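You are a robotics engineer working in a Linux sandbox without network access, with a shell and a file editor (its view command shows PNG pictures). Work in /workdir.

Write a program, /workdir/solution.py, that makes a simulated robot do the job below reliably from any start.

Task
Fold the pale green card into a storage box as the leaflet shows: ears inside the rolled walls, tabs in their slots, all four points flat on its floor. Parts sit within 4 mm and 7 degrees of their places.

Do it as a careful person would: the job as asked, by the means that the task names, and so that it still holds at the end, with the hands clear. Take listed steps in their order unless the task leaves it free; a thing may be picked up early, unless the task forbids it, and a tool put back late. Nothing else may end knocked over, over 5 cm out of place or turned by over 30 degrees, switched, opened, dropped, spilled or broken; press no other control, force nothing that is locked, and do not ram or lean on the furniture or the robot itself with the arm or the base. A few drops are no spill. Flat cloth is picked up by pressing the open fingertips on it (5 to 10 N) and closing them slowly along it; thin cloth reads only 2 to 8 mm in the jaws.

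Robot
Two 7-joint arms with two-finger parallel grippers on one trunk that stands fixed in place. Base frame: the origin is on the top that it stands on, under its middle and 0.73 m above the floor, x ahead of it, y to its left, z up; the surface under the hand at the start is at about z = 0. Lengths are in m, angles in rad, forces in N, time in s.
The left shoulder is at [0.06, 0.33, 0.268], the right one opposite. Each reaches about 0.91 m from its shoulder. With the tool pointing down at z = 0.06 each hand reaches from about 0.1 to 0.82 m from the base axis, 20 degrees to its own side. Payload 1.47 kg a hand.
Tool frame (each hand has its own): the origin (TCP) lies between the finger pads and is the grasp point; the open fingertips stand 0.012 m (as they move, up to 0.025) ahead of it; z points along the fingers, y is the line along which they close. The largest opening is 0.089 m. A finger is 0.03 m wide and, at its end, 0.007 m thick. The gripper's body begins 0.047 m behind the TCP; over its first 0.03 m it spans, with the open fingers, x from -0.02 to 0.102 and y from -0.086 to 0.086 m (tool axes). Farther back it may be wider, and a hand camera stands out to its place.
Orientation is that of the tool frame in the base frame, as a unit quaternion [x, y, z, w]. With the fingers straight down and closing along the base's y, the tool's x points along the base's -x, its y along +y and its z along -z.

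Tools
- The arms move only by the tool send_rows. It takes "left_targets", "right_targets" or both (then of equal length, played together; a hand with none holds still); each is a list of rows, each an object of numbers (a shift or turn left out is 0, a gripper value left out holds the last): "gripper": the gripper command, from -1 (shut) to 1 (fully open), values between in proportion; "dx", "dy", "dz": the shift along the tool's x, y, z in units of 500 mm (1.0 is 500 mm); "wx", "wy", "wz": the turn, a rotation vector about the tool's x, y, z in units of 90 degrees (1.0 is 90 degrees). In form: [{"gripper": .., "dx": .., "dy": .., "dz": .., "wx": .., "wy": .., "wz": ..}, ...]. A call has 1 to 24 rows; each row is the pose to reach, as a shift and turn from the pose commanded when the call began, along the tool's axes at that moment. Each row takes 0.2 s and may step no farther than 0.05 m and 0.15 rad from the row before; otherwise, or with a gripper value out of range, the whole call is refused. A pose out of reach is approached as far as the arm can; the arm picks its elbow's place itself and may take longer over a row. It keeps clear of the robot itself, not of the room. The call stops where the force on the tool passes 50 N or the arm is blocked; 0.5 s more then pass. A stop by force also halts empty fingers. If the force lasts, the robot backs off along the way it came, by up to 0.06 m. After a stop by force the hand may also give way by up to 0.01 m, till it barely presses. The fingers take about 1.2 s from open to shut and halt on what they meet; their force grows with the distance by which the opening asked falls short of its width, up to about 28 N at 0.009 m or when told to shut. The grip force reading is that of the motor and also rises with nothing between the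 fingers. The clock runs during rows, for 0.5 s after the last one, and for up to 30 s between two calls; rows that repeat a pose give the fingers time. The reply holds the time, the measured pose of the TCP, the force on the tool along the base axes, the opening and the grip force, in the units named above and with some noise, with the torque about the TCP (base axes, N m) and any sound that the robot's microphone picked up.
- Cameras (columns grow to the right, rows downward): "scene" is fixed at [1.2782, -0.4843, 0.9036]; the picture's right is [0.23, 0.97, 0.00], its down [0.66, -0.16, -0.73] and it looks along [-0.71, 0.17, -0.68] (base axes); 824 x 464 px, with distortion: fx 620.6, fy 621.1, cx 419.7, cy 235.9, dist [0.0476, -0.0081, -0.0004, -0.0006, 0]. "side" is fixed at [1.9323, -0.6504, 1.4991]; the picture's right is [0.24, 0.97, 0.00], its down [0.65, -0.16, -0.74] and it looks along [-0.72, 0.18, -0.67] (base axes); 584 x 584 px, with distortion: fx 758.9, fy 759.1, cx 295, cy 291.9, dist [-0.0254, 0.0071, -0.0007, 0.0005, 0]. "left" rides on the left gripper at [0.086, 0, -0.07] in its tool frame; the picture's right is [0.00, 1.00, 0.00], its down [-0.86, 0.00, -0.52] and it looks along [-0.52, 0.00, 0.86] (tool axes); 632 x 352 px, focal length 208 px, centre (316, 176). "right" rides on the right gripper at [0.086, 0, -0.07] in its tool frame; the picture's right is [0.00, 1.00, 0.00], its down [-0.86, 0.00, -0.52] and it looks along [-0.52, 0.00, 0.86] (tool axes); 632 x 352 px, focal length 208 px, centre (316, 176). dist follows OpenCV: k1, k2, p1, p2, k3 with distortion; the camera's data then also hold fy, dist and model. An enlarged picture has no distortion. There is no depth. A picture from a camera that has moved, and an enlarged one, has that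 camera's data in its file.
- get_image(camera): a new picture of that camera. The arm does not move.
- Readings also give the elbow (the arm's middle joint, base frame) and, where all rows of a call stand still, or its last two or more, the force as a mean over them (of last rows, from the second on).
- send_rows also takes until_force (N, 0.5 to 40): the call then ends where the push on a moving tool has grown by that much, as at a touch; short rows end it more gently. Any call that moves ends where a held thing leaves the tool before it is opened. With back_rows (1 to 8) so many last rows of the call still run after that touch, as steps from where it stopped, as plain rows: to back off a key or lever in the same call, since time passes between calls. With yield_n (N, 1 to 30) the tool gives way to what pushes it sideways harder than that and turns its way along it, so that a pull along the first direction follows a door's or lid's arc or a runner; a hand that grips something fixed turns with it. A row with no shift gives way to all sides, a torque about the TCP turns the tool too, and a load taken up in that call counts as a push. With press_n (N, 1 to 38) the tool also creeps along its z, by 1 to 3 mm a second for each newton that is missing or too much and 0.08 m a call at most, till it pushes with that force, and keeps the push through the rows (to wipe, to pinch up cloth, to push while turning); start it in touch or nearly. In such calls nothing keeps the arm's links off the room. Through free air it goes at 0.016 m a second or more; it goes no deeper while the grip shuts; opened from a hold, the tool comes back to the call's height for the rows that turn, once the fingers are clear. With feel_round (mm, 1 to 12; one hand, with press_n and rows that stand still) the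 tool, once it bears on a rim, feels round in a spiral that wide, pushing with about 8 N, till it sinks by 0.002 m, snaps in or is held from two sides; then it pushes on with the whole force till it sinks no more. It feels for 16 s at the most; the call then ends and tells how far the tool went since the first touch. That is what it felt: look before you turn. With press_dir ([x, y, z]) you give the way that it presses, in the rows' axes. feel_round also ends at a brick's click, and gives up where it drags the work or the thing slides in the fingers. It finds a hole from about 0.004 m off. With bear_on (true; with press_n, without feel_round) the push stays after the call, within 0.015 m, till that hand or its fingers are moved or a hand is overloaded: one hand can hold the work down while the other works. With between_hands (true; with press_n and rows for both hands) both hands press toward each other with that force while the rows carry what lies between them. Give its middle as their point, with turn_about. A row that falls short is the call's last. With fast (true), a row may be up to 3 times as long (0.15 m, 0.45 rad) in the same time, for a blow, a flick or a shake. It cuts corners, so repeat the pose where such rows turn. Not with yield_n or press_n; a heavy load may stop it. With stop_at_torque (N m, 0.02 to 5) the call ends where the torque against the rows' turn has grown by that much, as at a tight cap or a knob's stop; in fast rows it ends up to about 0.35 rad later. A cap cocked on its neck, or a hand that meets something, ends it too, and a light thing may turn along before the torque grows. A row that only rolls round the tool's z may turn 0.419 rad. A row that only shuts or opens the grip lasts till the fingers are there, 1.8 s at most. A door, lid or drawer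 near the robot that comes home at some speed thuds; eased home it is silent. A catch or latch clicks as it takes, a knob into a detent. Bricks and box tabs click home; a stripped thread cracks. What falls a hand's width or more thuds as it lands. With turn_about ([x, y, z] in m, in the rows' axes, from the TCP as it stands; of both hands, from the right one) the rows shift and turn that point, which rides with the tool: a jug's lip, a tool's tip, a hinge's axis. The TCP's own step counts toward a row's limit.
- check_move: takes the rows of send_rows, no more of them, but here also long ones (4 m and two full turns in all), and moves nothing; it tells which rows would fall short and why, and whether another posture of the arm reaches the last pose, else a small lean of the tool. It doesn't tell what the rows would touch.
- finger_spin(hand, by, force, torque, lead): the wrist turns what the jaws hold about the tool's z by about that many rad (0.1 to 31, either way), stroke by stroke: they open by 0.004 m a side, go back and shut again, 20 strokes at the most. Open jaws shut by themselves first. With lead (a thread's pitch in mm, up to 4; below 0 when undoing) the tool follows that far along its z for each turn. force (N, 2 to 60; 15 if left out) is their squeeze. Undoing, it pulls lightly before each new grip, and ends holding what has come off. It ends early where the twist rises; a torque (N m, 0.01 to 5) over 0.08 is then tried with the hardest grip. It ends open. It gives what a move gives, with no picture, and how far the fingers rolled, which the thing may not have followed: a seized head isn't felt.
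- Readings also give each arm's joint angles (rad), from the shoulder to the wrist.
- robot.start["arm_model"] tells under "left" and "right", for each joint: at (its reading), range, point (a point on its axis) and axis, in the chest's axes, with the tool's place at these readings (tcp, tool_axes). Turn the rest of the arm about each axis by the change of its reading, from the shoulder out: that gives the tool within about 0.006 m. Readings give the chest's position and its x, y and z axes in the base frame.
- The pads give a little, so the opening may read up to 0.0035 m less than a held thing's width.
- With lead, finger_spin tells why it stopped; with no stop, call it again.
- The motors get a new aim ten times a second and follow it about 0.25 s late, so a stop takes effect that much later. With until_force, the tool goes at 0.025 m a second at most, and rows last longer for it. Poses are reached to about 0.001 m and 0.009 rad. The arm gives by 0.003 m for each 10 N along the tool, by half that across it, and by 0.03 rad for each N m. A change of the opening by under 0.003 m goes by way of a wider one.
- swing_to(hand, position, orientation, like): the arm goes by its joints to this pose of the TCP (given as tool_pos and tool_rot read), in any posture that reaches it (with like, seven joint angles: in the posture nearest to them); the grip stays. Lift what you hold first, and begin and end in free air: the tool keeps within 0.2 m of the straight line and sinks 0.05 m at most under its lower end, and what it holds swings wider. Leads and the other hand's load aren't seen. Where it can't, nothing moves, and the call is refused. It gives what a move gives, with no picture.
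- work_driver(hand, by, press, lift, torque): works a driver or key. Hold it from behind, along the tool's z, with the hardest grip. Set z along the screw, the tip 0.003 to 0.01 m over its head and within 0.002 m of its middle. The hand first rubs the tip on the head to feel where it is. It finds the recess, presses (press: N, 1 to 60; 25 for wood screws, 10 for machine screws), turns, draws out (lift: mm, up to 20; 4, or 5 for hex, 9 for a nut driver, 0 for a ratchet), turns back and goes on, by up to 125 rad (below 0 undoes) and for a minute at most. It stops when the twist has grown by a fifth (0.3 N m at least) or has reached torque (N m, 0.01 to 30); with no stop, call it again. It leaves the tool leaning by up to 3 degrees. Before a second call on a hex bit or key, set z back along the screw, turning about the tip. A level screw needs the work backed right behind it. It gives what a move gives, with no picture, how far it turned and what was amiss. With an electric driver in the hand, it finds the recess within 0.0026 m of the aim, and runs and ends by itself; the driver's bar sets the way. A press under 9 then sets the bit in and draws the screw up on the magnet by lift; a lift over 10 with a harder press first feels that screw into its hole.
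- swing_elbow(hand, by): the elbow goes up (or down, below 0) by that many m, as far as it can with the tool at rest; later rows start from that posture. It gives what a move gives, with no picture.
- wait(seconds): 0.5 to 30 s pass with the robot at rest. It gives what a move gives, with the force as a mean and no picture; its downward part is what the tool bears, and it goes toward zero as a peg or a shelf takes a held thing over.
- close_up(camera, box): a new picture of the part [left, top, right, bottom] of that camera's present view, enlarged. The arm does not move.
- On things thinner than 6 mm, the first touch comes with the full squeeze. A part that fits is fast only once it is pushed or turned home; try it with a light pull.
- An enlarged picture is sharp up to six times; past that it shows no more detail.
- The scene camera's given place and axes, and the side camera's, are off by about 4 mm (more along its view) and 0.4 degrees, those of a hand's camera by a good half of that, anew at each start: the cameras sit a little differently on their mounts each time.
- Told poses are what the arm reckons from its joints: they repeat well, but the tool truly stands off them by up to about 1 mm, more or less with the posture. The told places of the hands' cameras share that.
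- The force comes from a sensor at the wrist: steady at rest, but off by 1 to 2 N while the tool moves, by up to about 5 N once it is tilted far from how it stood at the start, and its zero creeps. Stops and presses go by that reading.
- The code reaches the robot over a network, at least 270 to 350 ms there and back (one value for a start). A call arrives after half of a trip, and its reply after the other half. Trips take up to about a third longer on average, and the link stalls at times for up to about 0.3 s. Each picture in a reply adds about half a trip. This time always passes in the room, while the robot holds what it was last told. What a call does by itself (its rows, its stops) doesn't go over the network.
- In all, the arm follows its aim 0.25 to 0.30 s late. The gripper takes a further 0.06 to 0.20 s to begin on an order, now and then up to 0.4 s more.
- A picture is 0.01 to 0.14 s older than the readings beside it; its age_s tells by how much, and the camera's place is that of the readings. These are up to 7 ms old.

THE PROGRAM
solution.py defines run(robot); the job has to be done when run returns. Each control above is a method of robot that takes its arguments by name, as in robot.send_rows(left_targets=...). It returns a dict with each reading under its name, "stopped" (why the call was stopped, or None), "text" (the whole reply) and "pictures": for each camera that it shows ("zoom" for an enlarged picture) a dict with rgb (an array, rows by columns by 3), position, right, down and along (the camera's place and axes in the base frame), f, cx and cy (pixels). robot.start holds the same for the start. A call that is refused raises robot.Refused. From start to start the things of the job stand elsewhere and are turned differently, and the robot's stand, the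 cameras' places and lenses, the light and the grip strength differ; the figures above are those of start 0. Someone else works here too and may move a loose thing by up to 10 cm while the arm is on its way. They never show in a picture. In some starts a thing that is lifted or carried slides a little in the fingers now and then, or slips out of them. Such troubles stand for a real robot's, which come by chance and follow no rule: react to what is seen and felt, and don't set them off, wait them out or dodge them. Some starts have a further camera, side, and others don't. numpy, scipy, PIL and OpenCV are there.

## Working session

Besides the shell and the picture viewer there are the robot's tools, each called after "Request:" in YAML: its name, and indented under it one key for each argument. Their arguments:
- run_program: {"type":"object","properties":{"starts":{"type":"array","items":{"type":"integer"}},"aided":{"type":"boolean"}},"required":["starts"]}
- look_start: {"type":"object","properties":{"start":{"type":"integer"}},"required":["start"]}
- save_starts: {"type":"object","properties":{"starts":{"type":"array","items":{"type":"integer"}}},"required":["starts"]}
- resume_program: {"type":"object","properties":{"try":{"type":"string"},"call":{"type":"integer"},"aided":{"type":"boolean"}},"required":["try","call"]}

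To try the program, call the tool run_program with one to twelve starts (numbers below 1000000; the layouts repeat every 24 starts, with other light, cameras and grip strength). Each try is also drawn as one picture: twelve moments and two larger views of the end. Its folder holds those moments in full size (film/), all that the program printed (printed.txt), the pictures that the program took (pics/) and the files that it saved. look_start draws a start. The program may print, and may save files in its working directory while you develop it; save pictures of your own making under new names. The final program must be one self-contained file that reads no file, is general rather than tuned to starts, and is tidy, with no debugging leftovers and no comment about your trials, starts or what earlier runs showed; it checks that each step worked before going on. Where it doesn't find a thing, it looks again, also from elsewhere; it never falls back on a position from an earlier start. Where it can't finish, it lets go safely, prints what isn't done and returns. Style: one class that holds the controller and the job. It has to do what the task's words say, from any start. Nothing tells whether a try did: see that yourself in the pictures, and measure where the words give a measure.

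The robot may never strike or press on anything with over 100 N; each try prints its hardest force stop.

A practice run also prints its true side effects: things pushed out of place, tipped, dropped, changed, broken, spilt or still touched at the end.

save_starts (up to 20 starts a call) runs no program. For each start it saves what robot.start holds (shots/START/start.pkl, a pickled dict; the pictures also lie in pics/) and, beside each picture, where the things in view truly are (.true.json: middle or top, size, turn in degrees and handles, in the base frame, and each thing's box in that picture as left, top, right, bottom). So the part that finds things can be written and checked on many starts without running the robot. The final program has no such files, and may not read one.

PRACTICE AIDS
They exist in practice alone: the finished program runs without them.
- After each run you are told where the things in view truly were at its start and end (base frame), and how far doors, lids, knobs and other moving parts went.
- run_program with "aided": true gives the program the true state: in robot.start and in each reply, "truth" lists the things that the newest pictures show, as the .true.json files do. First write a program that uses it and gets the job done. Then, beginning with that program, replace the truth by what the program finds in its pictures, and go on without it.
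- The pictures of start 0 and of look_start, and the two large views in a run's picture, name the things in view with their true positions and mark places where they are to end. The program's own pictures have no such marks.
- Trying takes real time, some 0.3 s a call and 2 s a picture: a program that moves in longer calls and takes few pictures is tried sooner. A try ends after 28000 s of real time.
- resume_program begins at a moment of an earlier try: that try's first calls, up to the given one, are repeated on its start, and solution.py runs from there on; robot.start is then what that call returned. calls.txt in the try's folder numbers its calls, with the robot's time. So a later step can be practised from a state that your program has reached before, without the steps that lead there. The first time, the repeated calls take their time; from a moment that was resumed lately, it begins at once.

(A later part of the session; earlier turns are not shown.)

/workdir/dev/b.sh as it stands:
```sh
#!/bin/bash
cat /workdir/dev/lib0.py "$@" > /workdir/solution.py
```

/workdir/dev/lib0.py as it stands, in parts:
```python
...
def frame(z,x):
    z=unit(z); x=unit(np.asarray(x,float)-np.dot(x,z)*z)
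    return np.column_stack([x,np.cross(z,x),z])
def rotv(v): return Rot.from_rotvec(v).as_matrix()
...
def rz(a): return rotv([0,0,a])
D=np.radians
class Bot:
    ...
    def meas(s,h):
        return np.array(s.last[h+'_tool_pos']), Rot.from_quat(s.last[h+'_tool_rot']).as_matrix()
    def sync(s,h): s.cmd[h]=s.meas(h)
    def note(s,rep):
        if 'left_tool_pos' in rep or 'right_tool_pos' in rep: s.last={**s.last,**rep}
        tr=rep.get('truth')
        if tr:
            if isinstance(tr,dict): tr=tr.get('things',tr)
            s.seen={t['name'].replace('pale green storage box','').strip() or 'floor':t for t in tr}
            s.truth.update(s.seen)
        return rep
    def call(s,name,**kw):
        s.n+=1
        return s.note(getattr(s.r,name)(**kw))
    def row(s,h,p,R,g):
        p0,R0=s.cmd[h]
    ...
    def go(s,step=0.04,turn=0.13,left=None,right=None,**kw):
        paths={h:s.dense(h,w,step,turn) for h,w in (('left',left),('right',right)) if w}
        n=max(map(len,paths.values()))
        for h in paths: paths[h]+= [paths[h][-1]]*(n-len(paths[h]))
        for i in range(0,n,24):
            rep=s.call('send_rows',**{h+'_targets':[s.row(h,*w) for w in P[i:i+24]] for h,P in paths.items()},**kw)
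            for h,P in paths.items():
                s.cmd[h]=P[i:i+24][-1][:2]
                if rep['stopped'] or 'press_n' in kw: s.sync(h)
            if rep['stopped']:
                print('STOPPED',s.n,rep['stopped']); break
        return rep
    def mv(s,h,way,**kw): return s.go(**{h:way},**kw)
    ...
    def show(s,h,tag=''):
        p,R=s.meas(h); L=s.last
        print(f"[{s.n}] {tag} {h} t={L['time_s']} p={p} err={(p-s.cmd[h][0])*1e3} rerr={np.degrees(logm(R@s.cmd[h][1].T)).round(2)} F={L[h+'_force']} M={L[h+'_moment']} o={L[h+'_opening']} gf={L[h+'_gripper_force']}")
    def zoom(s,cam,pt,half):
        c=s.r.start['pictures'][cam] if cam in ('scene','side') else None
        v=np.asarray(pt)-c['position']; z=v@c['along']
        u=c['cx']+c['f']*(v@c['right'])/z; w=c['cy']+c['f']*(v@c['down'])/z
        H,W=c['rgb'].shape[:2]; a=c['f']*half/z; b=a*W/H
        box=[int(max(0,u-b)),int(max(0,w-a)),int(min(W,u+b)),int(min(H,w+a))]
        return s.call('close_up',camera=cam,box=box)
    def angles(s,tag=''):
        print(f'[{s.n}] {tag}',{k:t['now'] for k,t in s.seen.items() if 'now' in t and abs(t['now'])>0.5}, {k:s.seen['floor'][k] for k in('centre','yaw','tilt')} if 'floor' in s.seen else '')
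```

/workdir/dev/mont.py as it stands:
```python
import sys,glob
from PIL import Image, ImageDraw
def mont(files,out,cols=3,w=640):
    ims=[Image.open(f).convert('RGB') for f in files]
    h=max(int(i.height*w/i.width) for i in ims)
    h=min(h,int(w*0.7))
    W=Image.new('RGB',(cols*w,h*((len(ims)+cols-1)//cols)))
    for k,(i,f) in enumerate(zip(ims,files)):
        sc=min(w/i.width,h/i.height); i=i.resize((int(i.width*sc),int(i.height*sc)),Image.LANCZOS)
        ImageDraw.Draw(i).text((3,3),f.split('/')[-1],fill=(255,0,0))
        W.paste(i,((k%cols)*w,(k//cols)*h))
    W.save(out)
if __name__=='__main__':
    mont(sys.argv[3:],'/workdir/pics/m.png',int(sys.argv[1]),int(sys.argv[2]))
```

```bash
cd /workdir; R=runs/005_start2; head -c 2500 $R/printed.txt; ls $R/pics | grep png; cat $R/calls.txt; python3 dev/mont.py 3 640 $(ls $R/pics/*.png | tail -n +5)
```

```text
time_s: 3.3
left_tool_pos: [0.4623, -0.0087, 0.3186]
left_tool_rot: [-0.001, 1.0, 0.001, -0.001]
left_force: [-0.3, 0.1, 0.0]
left_moment: [-0.01, -0.05, 0.0]
left_opening: 0.0888
left_gripper_force: 0.1
left_joint angles: [0.496, 0.168, 0.227, 1.581, -0.038, 1.398, -2.414]
left_elbow: [0.1421, 0.2719, 0.5479]
right_tool_pos: [0.5118, -0.3326, 0.1601]
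right_tool_rot: [-0.001, 1.0, -0.001, 0.0]
right_force: [0.0, -0.7, -0.1]
right_moment: [0.1, 0.01, 0.01]
right_opening: 0.0888
right_gripper_force: 0.0
right_joint angles: [-1.689, -0.408, 1.597, 2.196, 0.492, 0.993, 2.765]
right_elbow: [0.126, -0.219, 0.536]
right joints allow a turn about the tool's z of: [0.698, -6.109]
the right upper arm leant on something, up to 4 N
chest position: [0.0001, 0.0, 0.268]
chest axes: [[1.0, 0.0, 0.0], [0.0, 1.0, 0.0], [0.0, 0.0, 1.0]]
dict_keys(['stopped', 'text', 'time_s', 'left_tool_pos', 'left_tool_rot', 'left_force', 'left_moment', 'left_opening', 'left_gripper_force', 'left_joint angles', 'left_elbow', 'right_tool_pos', 'right_tool_rot', 'right_force', 'right_moment', 'right_opening', 'right_gripper_force', 'right_joint angles', 'right_elbow', "right joints allow a turn about the tool's z of", 'the right upper arm leant on something, up to 4 N', 'chest position', 'chest axes', 'truth', 'pictures'])
dict_keys([])
[4]  right t=6.9 p=[ 0.5119 -0.3323  0.16  ] err=[-0.1 -0.3  0. ] rerr=[-0.11 -0.11  0.11] F=[0.4, -0.3, -0.2] M=[0.04, 0.05, 0.01] o=0.0 gf=18.1
[7]  right t=11.6 p=[ 0.5119 -0.3326  0.1594] err=[-0.1 -0.6 -0.6] rerr=[ 0.16 -0.    0.08] F=[0.1, -0.3, 0.1] M=[0.06, 0.0, 0.01] o=0.0 gf=18.3
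[9]  right t=15.8 p=[ 0.5118 -0.3323  0.0498] err=[-0.2 -0.3 -0.2] rerr=[0.   0.11 0.11] F=[0.2, -0.4, 0.2] M=[0.06, 0.03, 0.02] o=0.0 gf=18.4
STOPPED 10 stopped in row 9 (right hand): the force on the tool changed by as much as was asked; the commanded pose now lies on the row's line, as far along as the tool got
[10]  right t=18.5 p=[ 0.512  -0.3325  0.0355] err=[0. 0. 0.] rerr=[0. 0. 0.] F=[0.5, -0.3, 0.2] M=[0.06, 0.04, 0.01] o=0.0 gf=17.0
time_s: 18.5
left_tool_pos: [0.4623, -0.0088, 0.3186]
left_tool_rot: [-0.001, 1.0, 0.001, -0.001]
left_force: [0.1, 0.1, 0.2]
left_moment: [-0.01, 0.01, 0.01]
left_opening: 0.0888
left_gripper_force: 0.1
left_joint angles: [0.496, 0.168, 0.227, 1.58, -0.038, 1.4, -2.414]
left_elbow: [0.1421, 0.2719, 0.5479]
right_tool_pos: [0.512, -0.3325, 0.0355]
right_tool_rot: [-0.002, 1.0, 0.001, 0.0]
right_force: [0.5, -0.3, 0.2]
right_moment: [0000_left.png
000_right.png
000_scene.png
000_side.png
002_right.png
003_zoom.png
006_zoom.png
007_right.png
009_zoom.png
014_zoom.png
019_scene.png
1 3.3 s send_rows
2 3.7 s get_image
3 4.3 s close_up
4 6.9 s send_rows
5 7.3 s close_up
6 7.9 s get_image
7 11.6 s send_rows
8 12.0 s close_up
9 15.8 s send_rows
10 18.5 s send_rows
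11 18.9 s close_up
12 21.2 s send_rows
13 23.3 s send_rows
14 26.2 s send_rows
15 26.6 s get_image
```

View /workdir/pics/m.png

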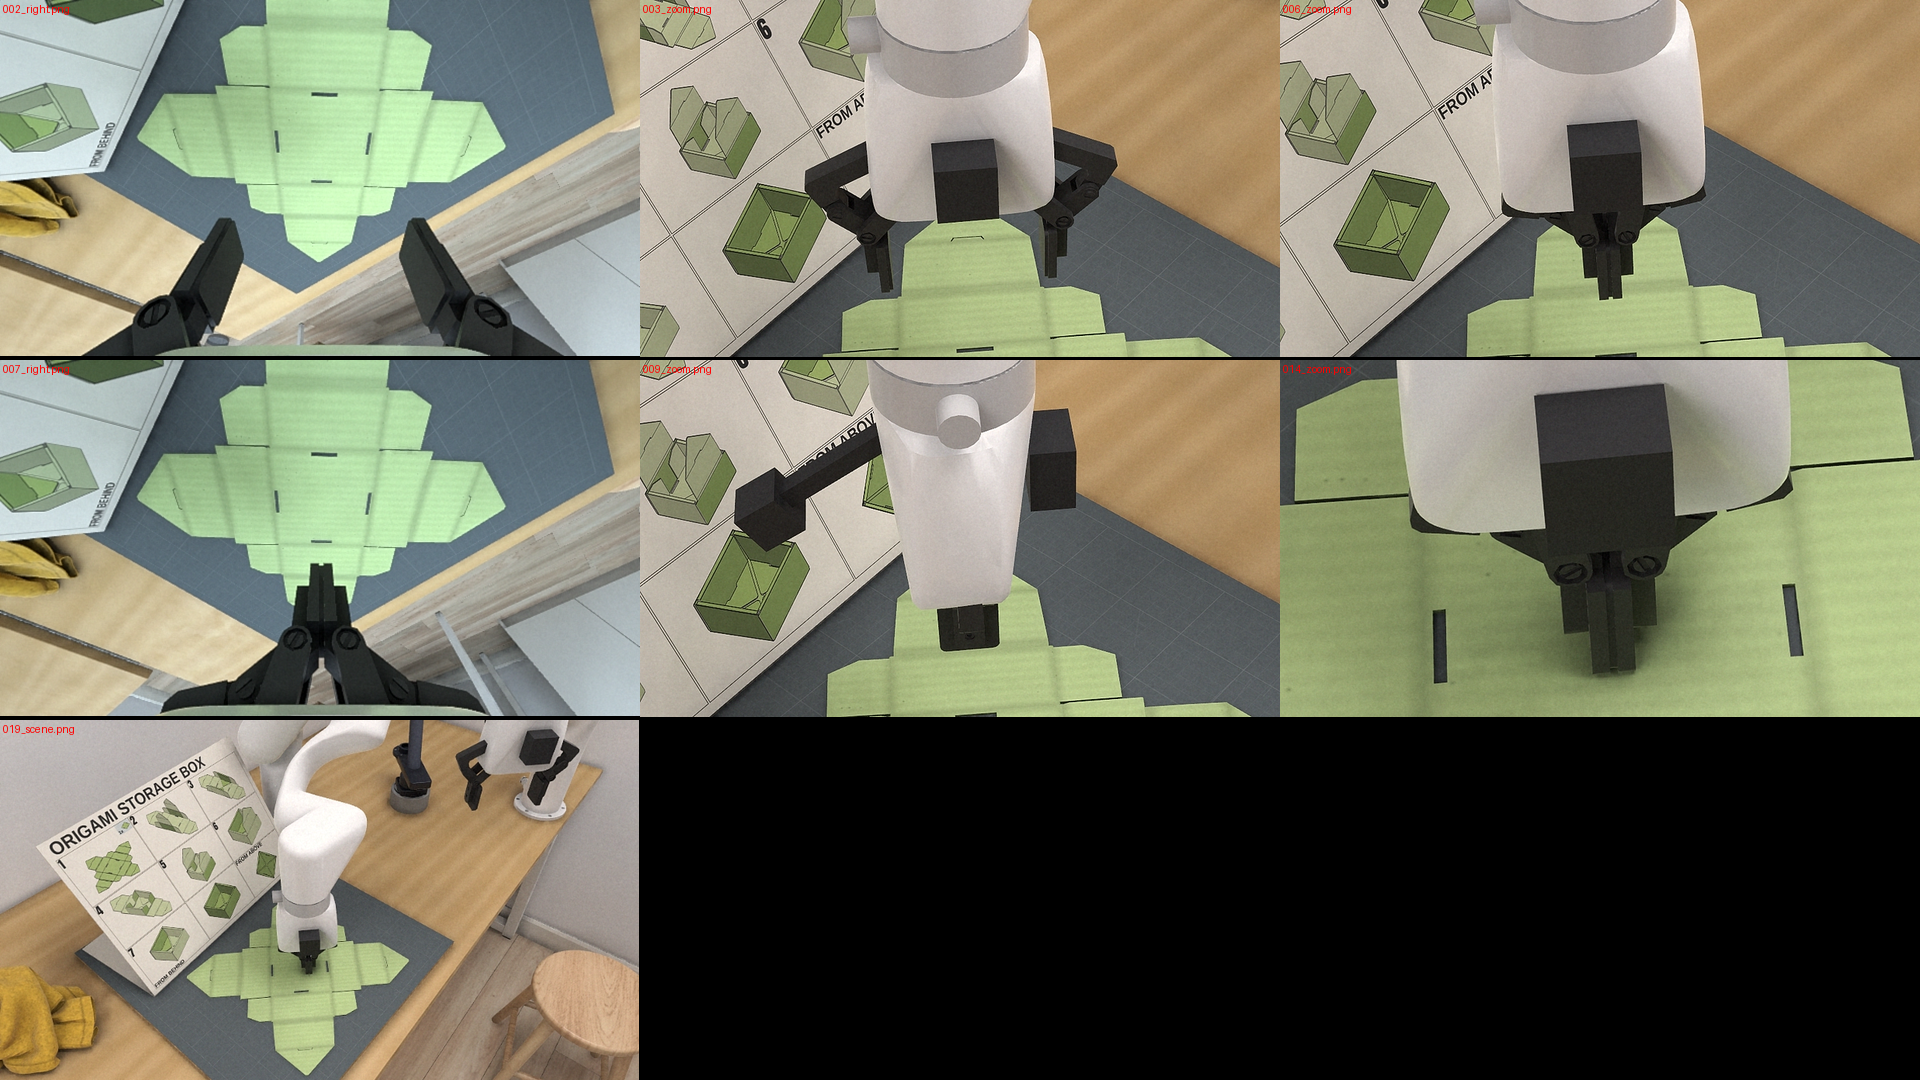

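```bash
cd /workdir; cat > dev/rect.py <<'E'
import json,sys,numpy as np,cv2
from PIL import Image
def cam(f):
    c=json.load(open(f.replace('.png','.json'))); 
    for k in('position','right','down','along'): c[k]=np.array(c[k])
    c['rgb']=np.array(Image.open(f).convert('RGB')); return c
def proj(c,P):
    v=P-c['position']; z=v@c['along']; x=v@c['right']/z; y=v@c['down']/z
    if 'dist' in c:
        k1,k2,p1,p2,k3=c['dist']; r=x*x+y*y; g=1+k1*r+k2*r*r+k3*r**3
        x,y=x*g+2*p1*x*y+p2*(r+2*x*x),y*g+p1*(r+2*y*y)+2*p2*x*y
    return np.stack([c['cx']+c['f']*x,c['cy']+c.get('fy',c['f'])*y],-1)
def rect(c,ctr,yaw,half,res,z):
    t=np.arange(-half,half+res/2,res); X,Y=np.meshgrid(t,-t)
    ca,sa=np.cos(yaw),np.sin(yaw)
    P=np.stack([ctr[0]+ca*X-sa*Y,ctr[1]+sa*X+ca*Y,np.full_like(X,z)],-1)
    uv=proj(c,P).astype(np.float32)-0.5
    return cv2.remap(c['rgb'],uv[...,0],uv[...,1],cv2.INTER_CUBIC)
E
cat > dev/e2.py <<'E'
def run(robot):
    b=Bot(robot); h='right'
    T=b.truth; c=np.array(T['floor']['centre']); yaw=D(T['floor']['yaw']-180)
    ex=rz(yaw)[:,0]; ey=rz(yaw)[:,1]
    P=lambda x,y,z: np.array([c[0],c[1],0])+x*ex+y*ey+[0,0,z]
    p,R=b.cmd[h]
    R0=frame([0,0,-1],-ex)
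    # camera straight down
    Rc=rotv(ey*D(31))@R0
    rep=b.mv(h,[(p+[0.04,0.1,0.0],R),(P(0.03,0,0.22),Rc)])
    print(rep['text'][-300:])
    b.call('get_image',camera='right')
    for box in ([316-100,176-56,316+100,176+56],[316+20,176-56,316+220,176+56],[216,0,416,112],[216,60,416,172]):
        b.call('close_up',camera='right',box=box)
    # push on the tip of the +y point
    TIP=0.025
    b.mv(h,[(P(0,0.22,0.12),R0,-1),(P(0,0.22,0.045),R0)])
    b.mv(h,[(P(0,0.22,0.025),R0)],until_force=2,step=0.001); b.show(h,'touch')
    z=b.meas(h)[0][2]+0.0004
    b.mv(h,[(P(0,0.22,z),R0)]); b.show(h)
    for y in (0.214,0.211,0.209,0.207,0.205,0.200):
        b.mv(h,[(P(0,y,z),R0)]*4,step=0.001); b.show(h,f'y{y}'); print(b.last.get('right_mean force'))
        b.zoom('scene',P(0,0.17,0.02),0.05); b.angles()
    for dz in (0.002,0.005,0.01):
        b.mv(h,[(P(0,y-dz/2,z+dz),R0)]*4,step=0.001); b.show(h,f'dz{dz}'); print(b.last.get('right_mean force'))
        b.zoom('scene',P(0,0.17,0.02),0.05); b.angles()
    b.call('get_image',camera='scene'); b.angles()
E
dev/b.sh dev/e2.py
```

```text
(no output)
```

Request:
run_program:
  starts: [2]
  aided: true

```text
start 2: the program ran to its end; ended at 40 s after 28 calls; force stops 0; side effects: none; picture: runs/006_start2/film.png
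truly, at the start (base frame, m): pale green storage box middle [0.512, -0.332, 0.01], turned 178.0 degrees; storage box leaflet middle [0.331, -0.502, 0.142], turned 133.0 degrees; pale green storage box right far ear middle [0.431, -0.401, 0.01], turned to -0.0 degrees (shut 90.0, open 0.0); pale green storage box back rim middle [0.509, -0.439, 0.01], turned to -0.0 degrees (shut 90.0, open 0.0); pale green storage box back inner wall middle [0.508, -0.465, 0.01], turned to -0.0 degrees (shut 90.0, open 0.0); storage box board middle [0.452, -0.388, 0.005], turned 133.0 degrees; pale green storage box back wall middle [0.51, -0.412, 0.01], turned to -0.0 degrees (shut 90.0, open 0.0); pale green storage box back point middle [0.507, -0.505, 0.01], turned to -0.0 degrees (shut -90.0, open 0.0); pale green storage box right wall middle [0.432, -0.329, 0.01], turned to -0.0 degrees (shut 90.0, open 0.0); pale green storage box right rim middle [0.405, -0.328, 0.01], turned to -0.0 degrees (shut 90.0, open 0.0); pale green storage box right inner wall middle [0.378, -0.328, 0.01], turned to -0.0 degrees (shut 90.0, open 0.0); pale green storage box right point middle [0.338, -0.327, 0.01], turned to -0.0 degrees (shut -90.0, open 0.0); pale green storage box left near ear middle [0.589, -0.406, 0.01], turned to -0.0 degrees (shut 90.0, open 0.0); pale green storage box front point middle [0.517, -0.158, 0.01], turned to -0.0 degrees (shut -90.0, open 0.0); pale green storage box right near ear middle [0.435, -0.257, 0.01], turned to -0.0 degrees (shut 90.0, open 0.0); pale green storage box left wall middle [0.592, -0.334, 0.01], turned to -0.0 degrees (shut 90.0, open 0.0)
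truly, at the end (base frame, m): pale green storage box middle [0.512, -0.332, 0.01], turned 178.0 degrees; pale green storage box front inner wall middle [0.516, -0.198, 0.01], turned to 0.0 degrees (shut 90.0, open 0.0); pale green storage box front rim middle [0.515, -0.224, 0.01], turned to 0.0 degrees (shut 90.0, open 0.0); pale green storage box front point middle [0.517, -0.158, 0.01], turned to -0.0 degrees (shut -90.0, open 0.0); pale green storage box front wall middle [0.514, -0.251, 0.01], turned to -0.0 degrees (shut 90.0, open 0.0); pale green storage box left far ear middle [0.594, -0.262, 0.01], turned to -0.0 degrees (shut 90.0, open 0.0); pale green storage box right near ear middle [0.435, -0.257, 0.01], turned to -0.0 degrees (shut 90.0, open 0.0); pale green storage box left wall middle [0.592, -0.334, 0.01], turned to -0.0 degrees (shut 90.0, open 0.0); pale green storage box left rim middle [0.62, -0.335, 0.01], turned to 0.0 degrees (shut 90.0, open 0.0); pale green storage box right wall middle [0.432, -0.329, 0.01], turned to -0.0 degrees (shut 90.0, open 0.0); pale green storage box left inner wall middle [0.646, -0.335, 0.01], turned to 0.0 degrees (shut 90.0, open 0.0); pale green storage box right rim middle [0.405, -0.328, 0.01], turned to 0.0 degrees (shut 90.0, open 0.0); pale green storage box right inner wall middle [0.378, -0.328, 0.01], turned to 0.0 degrees (shut 90.0, open 0.0); pale green storage box left point middle [0.686, -0.337, 0.01], turned to -0.0 degrees (shut -90.0, open 0.0); storage box board middle [0.452, -0.388, 0.005], turned 133.0 degrees; pale green storage box back wall middle [0.51, -0.412, 0.01], turned to -0.0 degrees (shut 90.0, open 0.0)
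truly, parts that move: pale green storage box right far ear turns from 90 (shut) to 0 (open) degrees: -0 at the start, -0 to -0 on the way, -0 at the end; pale green storage box back rim turns from 90 (shut) to 0 (open) degrees: -0 at the start, -0 to -0 on the way, 0 at the end; pale green storage box back inner wall turns from 90 (shut) to 0 (open) degrees: -0 at the start, -0 to -0 on the way, 0 at the end; pale green storage box back wall turns from 90 (shut) to 0 (open) degrees: -0 at the start, -0 to -0 on the way, -0 at the end; pale green storage box back point turns from -90 (shut) to 0 (open) degrees: -0 at the start, -0 to -0 on the way, -0 at the end; pale green storage box right wall turns from 90 (shut) to 0 (open) degrees: -0 at the start, -0 to -0 on the way, -0 at the end; pale green storage box right rim turns from 90 (shut) to 0 (open) degrees: -0 at the start, -0 to -0 on the way, 0 at the end; pale green storage box right inner wall turns from 90 (shut) to 0 (open) degrees: -0 at the start, -0 to -0 on the way, 0 at the end
.5326 -0.1708  0.1923] err=[ 12.9221 -58.666   51.1   ] rerr=[ 0.26  8.14 -0.18] F=[0.0, -0.4, -0.1] M=[0.07, 0.01, 0.0] o=0.0 gf=18.8
[10] y0.214 right t=16.1 p=[ 0.5318 -0.1765  0.1922] err=[ 12.3315 -58.3696  51.    ] rerr=[ 0.26  8.14 -0.3 ] F=[0.0, -0.4, -0.6] M=[0.07, 0.01, -0.01] o=0.0 gf=18.7
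[-0.03, -0.47, -0.48]
[11]  {} {'centre': [0.512, -0.332, 0.01], 'yaw': 178.0, 'tilt': 0}
[12] y0.211 right t=18.8 p=[ 0.5314 -0.1796  0.1921] err=[ 12.0362 -58.4715  50.9   ] rerr=[ 0.26  8.14 -0.3 ] F=[0.3, -0.3, -0.3] M=[0.03, 0.05, 0.0] o=0.0 gf=19.2
[0.37, -0.31, -0.35]
[13]  {} {'centre': [0.512, -0.332, 0.01], 'yaw': 178.0, 'tilt': 0}
[14] y0.209 right t=21.4 p=[ 0.5321 -0.182   0.1918] err=[ 12.806  -58.8727  50.6   ] rerr=[ 0.26  8.14 -0.3 ] F=[0.5, -0.4, -0.1] M=[0.06, 0.08, 0.0] o=0.0 gf=18.7
[0.3, -0.23, -0.21]
[15]  {} {'centre': [0.512, -0.332, 0.01], 'yaw': 178.0, 'tilt': 0}
[16] y0.207 right t=23.9 p=[ 0.5318 -0.1831  0.1921] err=[ 12.5758 -57.9739  50.9   ] rerr=[ 0.26  8.14 -0.3 ] F=[-0.1, -0.3, -0.4] M=[0.04, -0.01, 0.01] o=0.0 gf=17.7
[0.14, -0.32, -0.4]
[17]  {} {'centre': [0.512, -0.332, 0.01], 'yaw': 178.0, 'tilt': 0}
[18] y0.205 right t=26.4 p=[ 0.5312 -0.1857  0.1919] err=[ 12.0456 -58.5751  50.7   ] rerr=[ 0.26  8.14 -0.3 ] F=[0.3, -0.5, -0.1] M=[0.08, 0.06, 0.0] o=0.0 gf=18.9
[0.24, -0.54, -0.13]
[19]  {} {'centre': [0.512, -0.332, 0.01], 'yaw': 178.0, 'tilt': 0}
[20] y0.2 right t=29.5 p=[ 0.5319 -0.1905  0.1915] err=[ 12.9201 -58.3782  50.3   ] rerr=[ 0.26  8.14 -0.3 ] F=[0.1, -0.2, -0.1] M=[0.03, 0.02, 0.01] o=0.0 gf=18.9
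[0.07, -0.27, -0.08]
[21]  {} {'centre': [0.512, -0.332, 0.01], 'yaw': 178.0, 'tilt': 0}
[22] dz0.002 right t=32.3 p=[ 0.5316 -0.1913  0.1937] err=[ 12.655  -58.1788  50.5   ] rerr=[ 0.26  8.14 -0.18] F=[-0.2, -0.5, 0.0] M=[0.07, -0.03, 0.01] o=0.0 gf=19.4
[-0.09, -0.46, -0.22]
[23]  {} {'centre': [0.512, -0.332, 0.01], 'yaw': 178.0, 'tilt': 0}
[24] dz0.005 right t=35.2 p=[ 0.5325 -0.1925  0.1971] err=[ 13.6073 -57.8797  50.9   ] rerr=[ 0.26  8.14 -0.3 ] F=[0.1, -0.2, -0.2] M=[0.02, 0.01, 0.01] o=0.0 gf=18.3
[0.06, -0.37, -0.29]
[25]  {} {'centre': [0.512, -0.332, 0.01], 'yaw': 178.0, 'tilt': 0}
[26] dz0.01 right t=38.5 p=[ 0.5332 -0.195   0.2016] err=[ 14.3946 -57.8812  50.4   ] rerr=[ 0.26  8.14 -0.18] F=[0.1, -0.4, -0.5] M=[0.05, 0.03, -0.01] o=0.0 gf=18.4
[0.24, -0.42, -0.32]
[27]  {} {'centre': [0.512, -0.332, 0.01], 'yaw': 178.0, 'tilt': 0}
[28]  {} {'centre': [0.512, -0.332, 0.01], 'yaw': 178.0, 'tilt': 0}
```

```bash
cd /workdir; R=runs/006_start2; head -c 1500 $R/printed.txt; python3 dev/mont.py 3 640 $(ls $R/pics/*.png | tail -n +5 | head -5) $R/film/0[1-4]*
```

```text
right_gripper_force: 0.0
right_joint angles: [-2.389, -1.129, 1.593, 1.253, 0.85, 2.155, 2.548]
right_elbow: [0.2898, -0.1868, 0.3919]
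right joints allow a turn about the tool's z of: [0.524, -6.109]
chest position: [0.0001, 0.0, 0.268]
chest axes: [[1.0, 0.0, 0.0], [0.0, 1.0, 0.0], [0.0, 0.0, 1.0]]
[8] touch right t=11.7 p=[ 0.5245 -0.1705  0.1408] err=[  4.8221 -58.366  115.8   ] rerr=[ 0.26  8.14 -0.18] F=[0.2, -0.3, -0.1] M=[0.05, 0.03, 0.01] o=0.0 gf=18.7
[9]  right t=13.3 p=[ 0.5326 -0.1708  0.1923] err=[ 12.9221 -58.666   51.1   ] rerr=[ 0.26  8.14 -0.18] F=[0.0, -0.4, -0.1] M=[0.07, 0.01, 0.0] o=0.0 gf=18.8
[10] y0.214 right t=16.1 p=[ 0.5318 -0.1765  0.1922] err=[ 12.3315 -58.3696  51.    ] rerr=[ 0.26  8.14 -0.3 ] F=[0.0, -0.4, -0.6] M=[0.07, 0.01, -0.01] o=0.0 gf=18.7
[-0.03, -0.47, -0.48]
[11]  {} {'centre': [0.512, -0.332, 0.01], 'yaw': 178.0, 'tilt': 0}
[12] y0.211 right t=18.8 p=[ 0.5314 -0.1796  0.1921] err=[ 12.0362 -58.4715  50.9   ] rerr=[ 0.26  8.14 -0.3 ] F=[0.3, -0.3, -0.3] M=[0.03, 0.05, 0.0] o=0.0 gf=19.2
[0.37, -0.31, -0.35]
[13]  {} {'centre': [0.512, -0.332, 0.01], 'yaw': 178.0, 'tilt': 0}
[14] y0.209 right t=21.4 p=[ 0.5321 -0.182   0.1918] err=[ 12.806  -58.8727  50.6   ] rerr=[ 0.26  8.14 -0.3 ] F=[0.5, -0.4, -0.1] M=[0.06, 0.08, 0.0] o=0.0 gf=18.7
[0.3, -0.23, -0.21]
[15]  {} {'centre': [0.512, -0.332, 0.01], 'yaw': 178.0, 'tilt': 0}
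[16] y0.207 right t=23.9 p=[ 0.5318 -0.1831  0.1921] err=[ 12.5758 -57.9739  50.9   ] rerr=[ 0.26  8.14 -0.3 ] F=
```

View /workdir/pics/m.png

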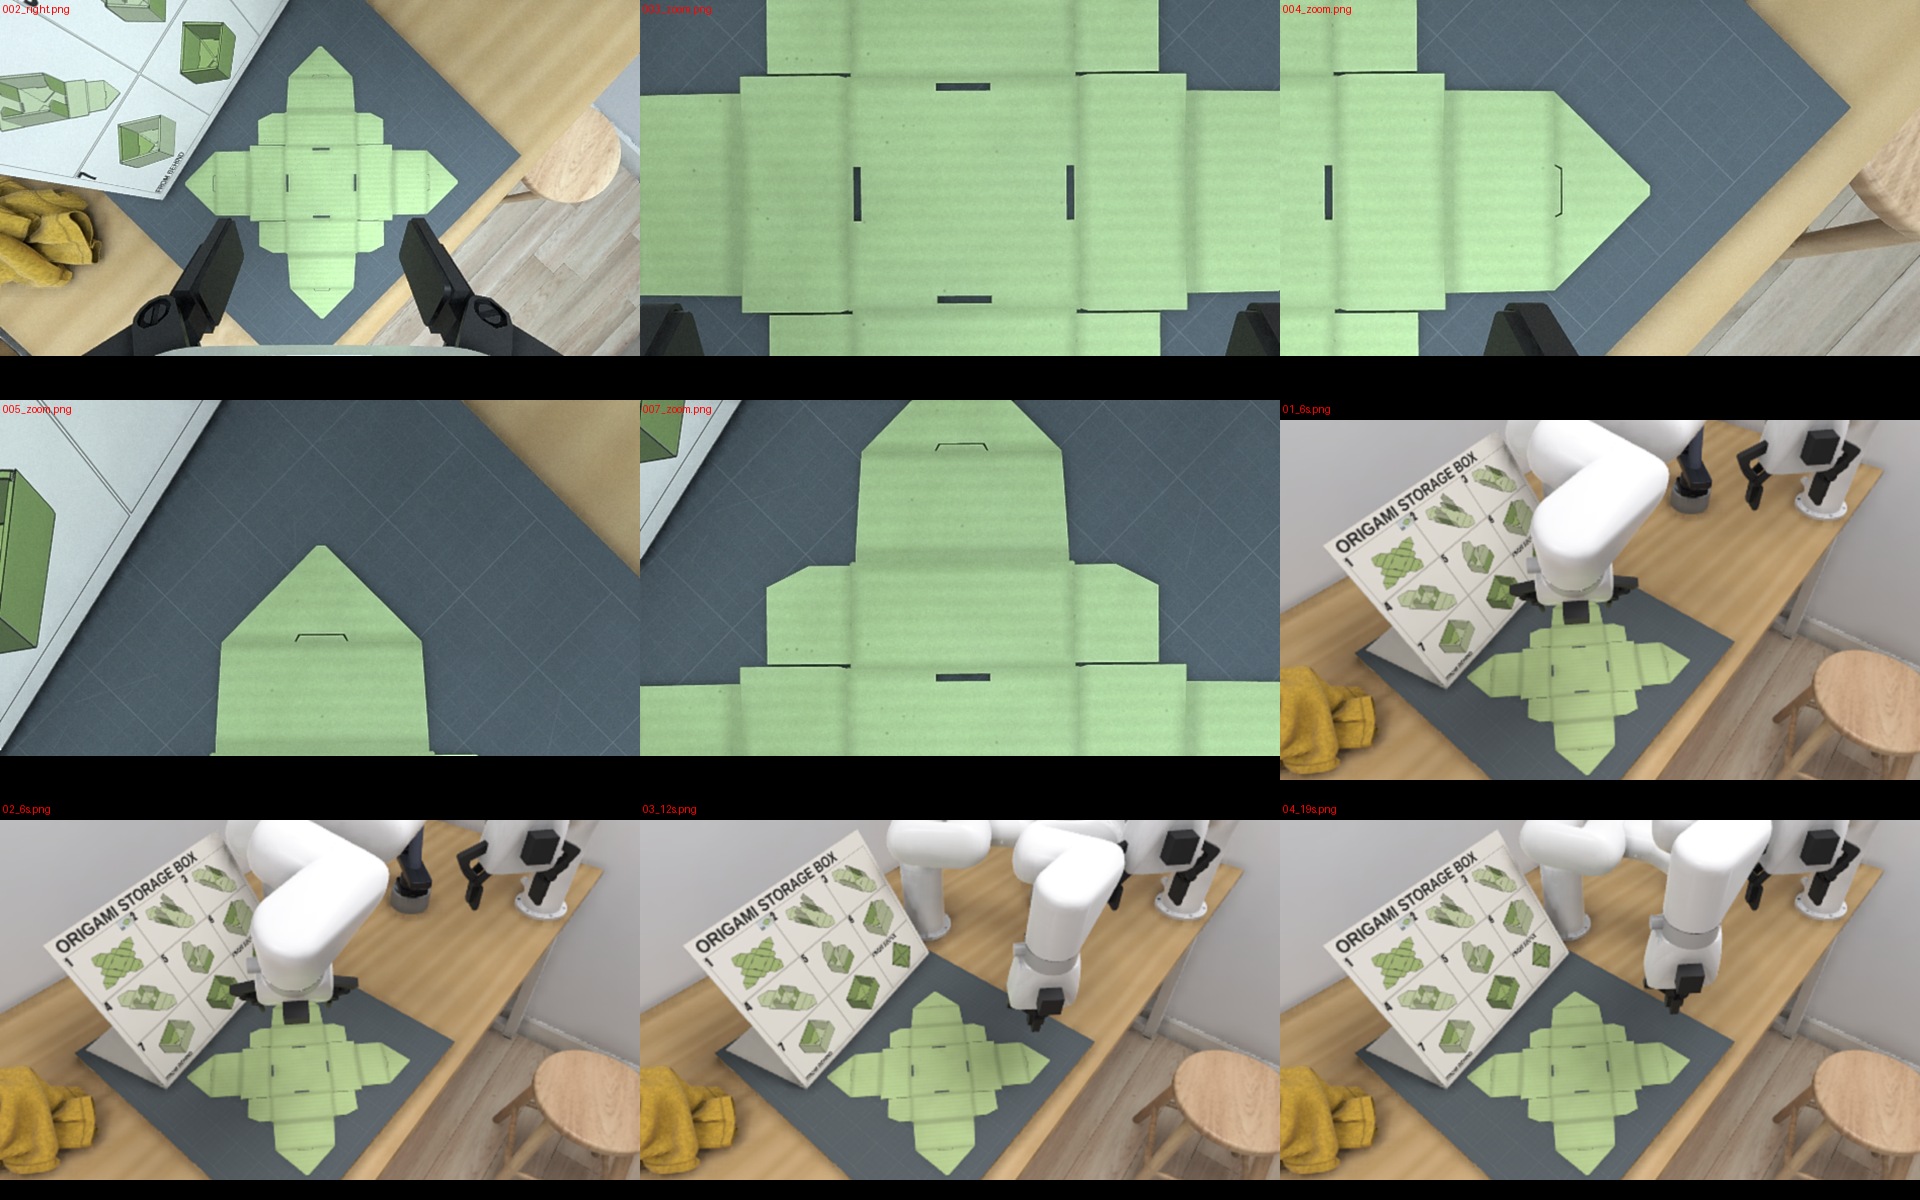

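```bash
cd /workdir; cat > dev/geo.py <<'E'
from rect import *
R='/workdir/runs/006_start2/pics/'
ctr=(0.512,-0.332); yaw=np.radians(-2)
res=0.00025; half=0.22
acc=None
for f in ('002_right','003_zoom','004_zoom','005_zoom','007_zoom'):
    c=cam(R+f+'.png'); im=rect(c,ctr,yaw,half,res,0.0105)
    if acc is None: acc=im
    else:
        m=cv2.erode((im.sum(-1)>0).astype(np.uint8),np.ones((15,15)))>0; acc[m]=im[m]
Image.fromarray(acc).save('/workdir/pics/card.png')
g=acc.astype(float)
m=((g[...,1]>140)&(g[...,1]-g[...,2]>25)&(g[...,1]-g[...,0]>12)).astype(np.uint8)
cs,h=cv2.findContours(m,cv2.RETR_CCOMP,cv2.CHAIN_APPROX_NONE)
i=np.argmax([cv2.contourArea(c) for c in cs])
f=lambda c:np.c_[c[:,0,0]*res-half,half-c[:,0,1]*res]*1e3
sl=[]
for j,c in enumerate(cs):
    if h[0,j,3]==i and cv2.contourArea(c)>200:
        p=f(c); print('hole',p.min(0),p.max(0),p.mean(0)); 
        if np.abs(p.mean(0)).max()<60: sl.append((p.min(0)+p.max(0))/2)
sl=np.array(sl); o=sl.mean(0); d=sl-o
a=np.mean([(np.arctan2(q[1],q[0])+np.pi/4)%(np.pi/2)-np.pi/4 for q in d]); print(o,np.degrees(a),np.linalg.norm(d,axis=1))
p=f(cv2.approxPolyDP(cs[i],2.5,True))-o
p=p@np.array([[np.cos(a),-np.sin(a)],[np.sin(a),np.cos(a)]])
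print([tuple(map(float,q)) for q in p.round(1)])
E
cd dev; python3 geo.py; cd ..; python3 - <<'E'
import json
for s in (0,9):
  print(json.load(open(f'/workdir/shots/{s}/pics/000_scene.true.json'))['things'][0])
E
```

```text
hole [-12. -50.] [ 14.25 -45.75] [  1.23611111 -47.94764957]
hole [-160.75  -11.5 ] [-156.5   14. ] [-159.73672566    1.13495575]
hole [-51.75 -11.  ] [-47.75  15.  ] [-49.79613734   2.05579399]
hole [ 49.   -10.25] [53. 16.] [51.04184549  2.91845494]
hole [-12.75  50.75] [13.25 54.75] [ 0.25       52.86422414]
hole [-13. 160.] [ 12.   163.75] [ -0.60909091 162.85454545]
[0.65625 2.4375 ] 0.49790256353053064 [50.31468357 50.4081486  50.34565096 50.31414011]
[(-1.9, 202.6), (-47.0, 157.0), (-47.7, 106.2), (-55.2, 105.5), (-56.0, 104.6), (-55.9, 58.6), (-55.2, 53.5), (-56.9, 53.1), (-57.4, 54.6), (-57.1, 92.1), (-93.1, 92.6), (-103.5, 72.7), (-103.2, 53.7), (-105.0, 52.7), (-105.5, 50.5), (-157.5, 46.9), (-202.4, 2.6), (-202.7, -1.7), (-157.3, -46.8), (-105.3, -50.3), (-105.1, -52.0), (-103.4, -53.5), (-103.5, -72.3), (-93.0, -92.4), (-57.5, -91.9), (-57.4, -53.2), (-55.4, -53.0), (-55.8, -104.7), (-47.8, -105.5), (-46.8, -157.0), (-2.9, -200.7), (0.8, -201.2), (3.1, -200.2), (41.9, -161.8), (46.2, -156.1), (47.0, -150.4), (47.4, -105.4), (55.4, -104.9), (55.8, -58.9), (54.6, -55.2), (55.1, -53.2), (57.1, -52.9), (57.3, -91.9), (84.8, -92.7), (93.0, -91.7), (102.5, -73.8), (103.2, -71.1), (103.4, -54.6), (105.9, -50.9), (152.7, -47.5), (156.9, -46.3), (191.7, -12.9), (200.8, -3.2), (201.9, 0.6), (199.6, 4.6), (163.7, 40.6), (156.5, 46.7), (115.0, 50.3), (109.3, 49.9), (106.0, 50.9), (103.6, 55.2), (103.2, 73.2), (93.4, 91.5), (93.1, 90.3), (90.9, 91.3), (92.1, 91.8), (87.9, 92.6), (57.4, 91.8), (57.3, 53.1), (55.8, 52.8), (55.1, 54.8), (56.1, 58.6),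 (56.0, 104.8), (48.5, 105.4), (48.0, 106.1), (47.2, 156.9), (2.1, 202.6)]
{'name': 'pale green storage box', 'centre': [0.513, -0.325, 0.01], 'size': [0.11, 0.11, 0.002], 'yaw': -179.0, 'tilt': 0, 'foot_top_z': [0.009, 0.011], 'box': [371, 268, 441, 323]}
{'name': 'pale green storage box', 'centre': [0.417, 0.476, 0.01], 'size': [0.11, 0.11, 0.002], 'yaw': -87.0, 'tilt': 0, 'foot_top_z': [0.009, 0.011], 'box': [345, 269, 450, 343]}
```

```bash
cd /workdir
python3 - <<'E'
import re
s=open('/workdir/dev/lib0.py').read()
s=s.replace("""        return s.note(getattr(s.r,name)(**kw))
""","""        rep=s.note(getattr(s.r,name)(**kw))
        ex=[l for l in rep['text'].split('\\n') if l and not l.startswith(('time_s','left_','right_','chest','left joints allow','right joints allow')) and 'cx and cy' not in l]
        if ex: print(f'<{s.n}>',' | '.join(ex)[:400])
        return rep
""")
s=s.replace("""                if rep['stopped'] or 'press_n' in kw: s.sync(h)
            if rep['stopped']:
                print('STOPPED',s.n,rep['stopped']); break
""","""                off=np.linalg.norm(s.meas(h)[0]-s.cmd[h][0])
                if off>0.004 and not rep['stopped'] and 'press_n' not in kw: print('OFF',h,off,s.last[h+'_joint angles'])
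                if rep['stopped'] or 'press_n' in kw or off>0.004: s.sync(h)
            if rep['stopped']: break
""")
open('/workdir/dev/lib0.py','w').write(s)
E
cat > dev/e3.py <<'E'
def run(robot):
    b=Bot(robot); h='right'
    T=b.truth; c=np.array(T['floor']['centre']); yaw=D(T['floor']['yaw']-180)
    ex=rz(yaw)[:,0]; ey=rz(yaw)[:,1]
    P=lambda x,y,z: np.array([c[0],c[1],0])+x*ex+y*ey+[0,0,z]
    p,R=b.cmd[h]
    R0=frame([0,0,-1],-ex)
    J=lambda: print(b.last['right_joint angles'],b.last['right_elbow'])
    J()
    b.mv(h,[(p+[0.04,0.1,0.0],R)]); J()
    b.mv(h,[(P(0,0.1,0.2),R0,-1)]); J()
    b.call('swing_elbow',hand=h,by=0.2); J()
    b.mv(h,[(P(0,0.22,0.12),R0,-1),(P(0,0.22,0.045),R0)]); J()
    b.mv(h,[(P(0,0.22,0.025),R0)],until_force=2,step=0.001); b.show(h,'touch')
    z=b.meas(h)[0][2]+0.0004
    b.mv(h,[(P(0,0.22,z),R0)]); b.show(h)
    for y in (0.214,0.210,0.207,0.200):
        b.mv(h,[(P(0,y,z),R0)]*4,step=0.001); b.show(h,f'y{y}'); print(b.last.get('right_mean force'))
        b.zoom('scene',P(0,0.17,0.02),0.05); b.angles()
    for dz in (0.002,0.005,0.01):
        b.mv(h,[(P(0,y-dz/2,z+dz),R0)]*4,step=0.001); b.show(h,f'dz{dz}'); print(b.last.get('right_mean force'))
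        b.zoom('scene',P(0,0.17,0.02),0.05); b.angles()
    b.call('get_image',camera='scene'); b.angles()
E
dev/b.sh dev/e3.py
```

```text
(no output)
```

Request:
run_program:
  starts: [2]
  aided: true

```text
start 2: the program crashed; ended at 11 s after 8 calls; force stops 0; side effects: none; picture: runs/007_start2/film.png
truly, at the start (base frame, m): pale green storage box middle [0.512, -0.332, 0.01], turned 178.0 degrees; storage box leaflet middle [0.331, -0.502, 0.142], turned 133.0 degrees; pale green storage box right far ear middle [0.431, -0.401, 0.01], turned to -0.0 degrees (shut 90.0, open 0.0); pale green storage box back rim middle [0.509, -0.439, 0.01], turned to -0.0 degrees (shut 90.0, open 0.0); pale green storage box back inner wall middle [0.508, -0.465, 0.01], turned to -0.0 degrees (shut 90.0, open 0.0); storage box board middle [0.452, -0.388, 0.005], turned 133.0 degrees; pale green storage box back wall middle [0.51, -0.412, 0.01], turned to -0.0 degrees (shut 90.0, open 0.0); pale green storage box back point middle [0.507, -0.505, 0.01], turned to -0.0 degrees (shut -90.0, open 0.0); pale green storage box right wall middle [0.432, -0.329, 0.01], turned to -0.0 degrees (shut 90.0, open 0.0); pale green storage box right rim middle [0.405, -0.328, 0.01], turned to -0.0 degrees (shut 90.0, open 0.0); pale green storage box right inner wall middle [0.378, -0.328, 0.01], turned to -0.0 degrees (shut 90.0, open 0.0); pale green storage box right point middle [0.338, -0.327, 0.01], turned to -0.0 degrees (shut -90.0, open 0.0); pale green storage box left near ear middle [0.589, -0.406, 0.01], turned to -0.0 degrees (shut 90.0, open 0.0); pale green storage box front point middle [0.517, -0.158, 0.01], turned to -0.0 degrees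 (shut -90.0, open 0.0); pale green storage box right near ear middle [0.435, -0.257, 0.01], turned to -0.0 degrees (shut 90.0, open 0.0); pale green storage box left wall middle [0.592, -0.334, 0.01], turned to -0.0 degrees (shut 90.0, open 0.0)
truly, at the end (base frame, m): pale green storage box middle [0.512, -0.332, 0.01], turned 178.0 degrees; pale green storage box front point middle [0.517, -0.158, 0.01], turned to -0.0 degrees (shut -90.0, open 0.0); pale green storage box front inner wall middle [0.516, -0.198, 0.01], turned to -0.0 degrees (shut 90.0, open 0.0); pale green storage box front rim middle [0.515, -0.224, 0.01], turned to -0.0 degrees (shut 90.0, open 0.0); pale green storage box front wall middle [0.514, -0.251, 0.01], turned to -0.0 degrees (shut 90.0, open 0.0); pale green storage box left far ear middle [0.594, -0.262, 0.01], turned to -0.0 degrees (shut 90.0, open 0.0); pale green storage box right near ear middle [0.435, -0.257, 0.01], turned to -0.0 degrees (shut 90.0, open 0.0); pale green storage box left wall middle [0.592, -0.334, 0.01], turned to -0.0 degrees (shut 90.0, open 0.0); pale green storage box right wall middle [0.432, -0.329, 0.01], turned to -0.0 degrees (shut 90.0, open 0.0); pale green storage box left rim middle [0.62, -0.335, 0.01], turned to -0.0 degrees (shut 90.0, open 0.0); pale green storage box right rim middle [0.405, -0.328, 0.01], turned to -0.0 degrees (shut 90.0, open 0.0); pale green storage box left inner wall middle [0.646, -0.335, 0.01], turned to -0.0 degrees (shut 90.0, open 0.0); pale green storage box right inner wall middle [0.378, -0.328, 0.01], turned to -0.0 degrees (shut 90.0, open 0.0); storage box board middle [0.452, -0.388, 0.005], turned 133.0 degrees; pale green storage box left point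 middle [0.686, -0.337, 0.01], turned to -0.0 degrees (shut -90.0, open 0.0); pale green storage box right point middle [0.338, -0.327, 0.01], turned to -0.0 degrees (shut -90.0, open 0.0)
truly, parts that move: pale green storage box right far ear turns from 90 (shut) to 0 (open) degrees: -0 at the start, -0 to -0 on the way, -0 at the end; pale green storage box back rim turns from 90 (shut) to 0 (open) degrees: -0 at the start, -0 to -0 on the way, -0 at the end; pale green storage box back inner wall turns from 90 (shut) to 0 (open) degrees: -0 at the start, -0 to -0 on the way, -0 at the end; pale green storage box back wall turns from 90 (shut) to 0 (open) degrees: -0 at the start, -0 to -0 on the way, -0 at the end; pale green storage box back point turns from -90 (shut) to 0 (open) degrees: -0 at the start, -0 to -0 on the way, -0 at the end; pale green storage box right wall turns from 90 (shut) to 0 (open) degrees: -0 at the start, -0 to -0 on the way, -0 at the end; pale green storage box right rim turns from 90 (shut) to 0 (open) degrees: -0 at the start, -0 to -0 on the way, -0 at the end; pale green storage box right inner wall turns from 90 (shut) to 0 (open) degrees: -0 at the start, -0 to -0 on the way, -0 at the end
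[-1.236, -0.445, 0.759, 2.094, 0.304, 1.389, 2.553] [0.0641, -0.232, 0.5491]
[-1.178, -0.433, 0.937, 2.021, 0.347, 1.398, 2.789] [0.063, -0.226, 0.547]
[-1.501, -0.614, 1.503, 2.065, 0.656, 1.21, 2.897] [0.1009, -0.1612, 0.5098]
<3> right hand out of reach, approached as far as the arm can: row 1
[-1.473, -0.405, 1.557, 2.086, 0.456, 1.107, 3.044] [0.1007, -0.2111, 0.538]
<4> right hand out of reach, approached as far as the arm can: row 3 (row 3: the arm would meet the other arm; short by 0.024 m and 0.0 rad)
OFF right 0.11824291600609654 [-1.552, -0.6, 1.744, 2.046, 0.677, 1.089, 3.046]
[-1.552, -0.6, 1.744, 2.046, 0.677, 1.089, 3.046] [0.108, -0.156, 0.505]
<5> right hand out of reach, approached as far as the arm can: row 7 (row 7: the arm would meet the other arm; short by 0.003 m and 0.0 rad)
OFF right 0.021172912441598413 [-1.56, -0.585, 1.763, 2.051, 0.663, 1.072, 3.056]
<6> right hand out of reach, approached as far as the arm can: row 1 (row 1: the arm would meet the other arm; short by 0.022 m and 0.0 rad)
OFF right 0.04520305553749732 [-1.56, -0.585, 1.763, 2.051, 0.663, 1.072, 3.056]
<7> right hand out of reach, approached as far as the arm can: row 1 (row 1: the arm would meet the other arm; short by 0.046 m and 0.0 rad)
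OFF right 0.06914049306089315 [-1.56, -0.585, 1.763, 2.051, 0.663, 1.072, 3.056]
Traceback (most recent call last):
  File "solution.py", line 91, in run
    b.mv(h,[(P(0,0.22,0.025),R0)],until_force=2,step=0.001); b.show(h,'touch')
    ~~~~^^^^^^^^^^^^^^^^^^^^^^^^^^^^^^^^^^^^^^^^^^^^^^^^^^^
  File "solution.py", line 64, in mv
    def mv(s,h,way,**kw): return s.go(**{h:way},**kw)
                                 ~~~~^^^^^^^^^^^^^^^^
  File "solution.py", line 56, in go
    rep=s.call('send_rows',**{h+'_targets':[s.row(h,*w) for w in P[i:i+24]] for h,P in paths.items()},**kw)
  File "solution.py", line 32, in call
    rep=s.note(getattr(s.r,name)(**kw))
               ~~~~~~~~~~~~~~~~~^^^^^^
Refused: row 1 steps farther than a row can; nothing moved
```

```bash
cd /workdir; python3 - <<'E'
s=open('/workdir/dev/lib0.py').read()
s=s.replace("            if rep['stopped']: break\n","            if rep['stopped'] or 'out of reach' in rep['text']: break\n")
open('/workdir/dev/lib0.py','w').write(s)
s=open('/workdir/dev/e3.py').read()
s=s.replace("    J()\n    b.mv(h,[(p+","    b.mv('left',[([0.4,0.25,0.3],b.cmd['left'][1])])\n    b.mv(h,[(p+")
open('/workdir/dev/e3.py','w').write(s)
E
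dev/b.sh dev/e3.py
```

```text
(no output)
```

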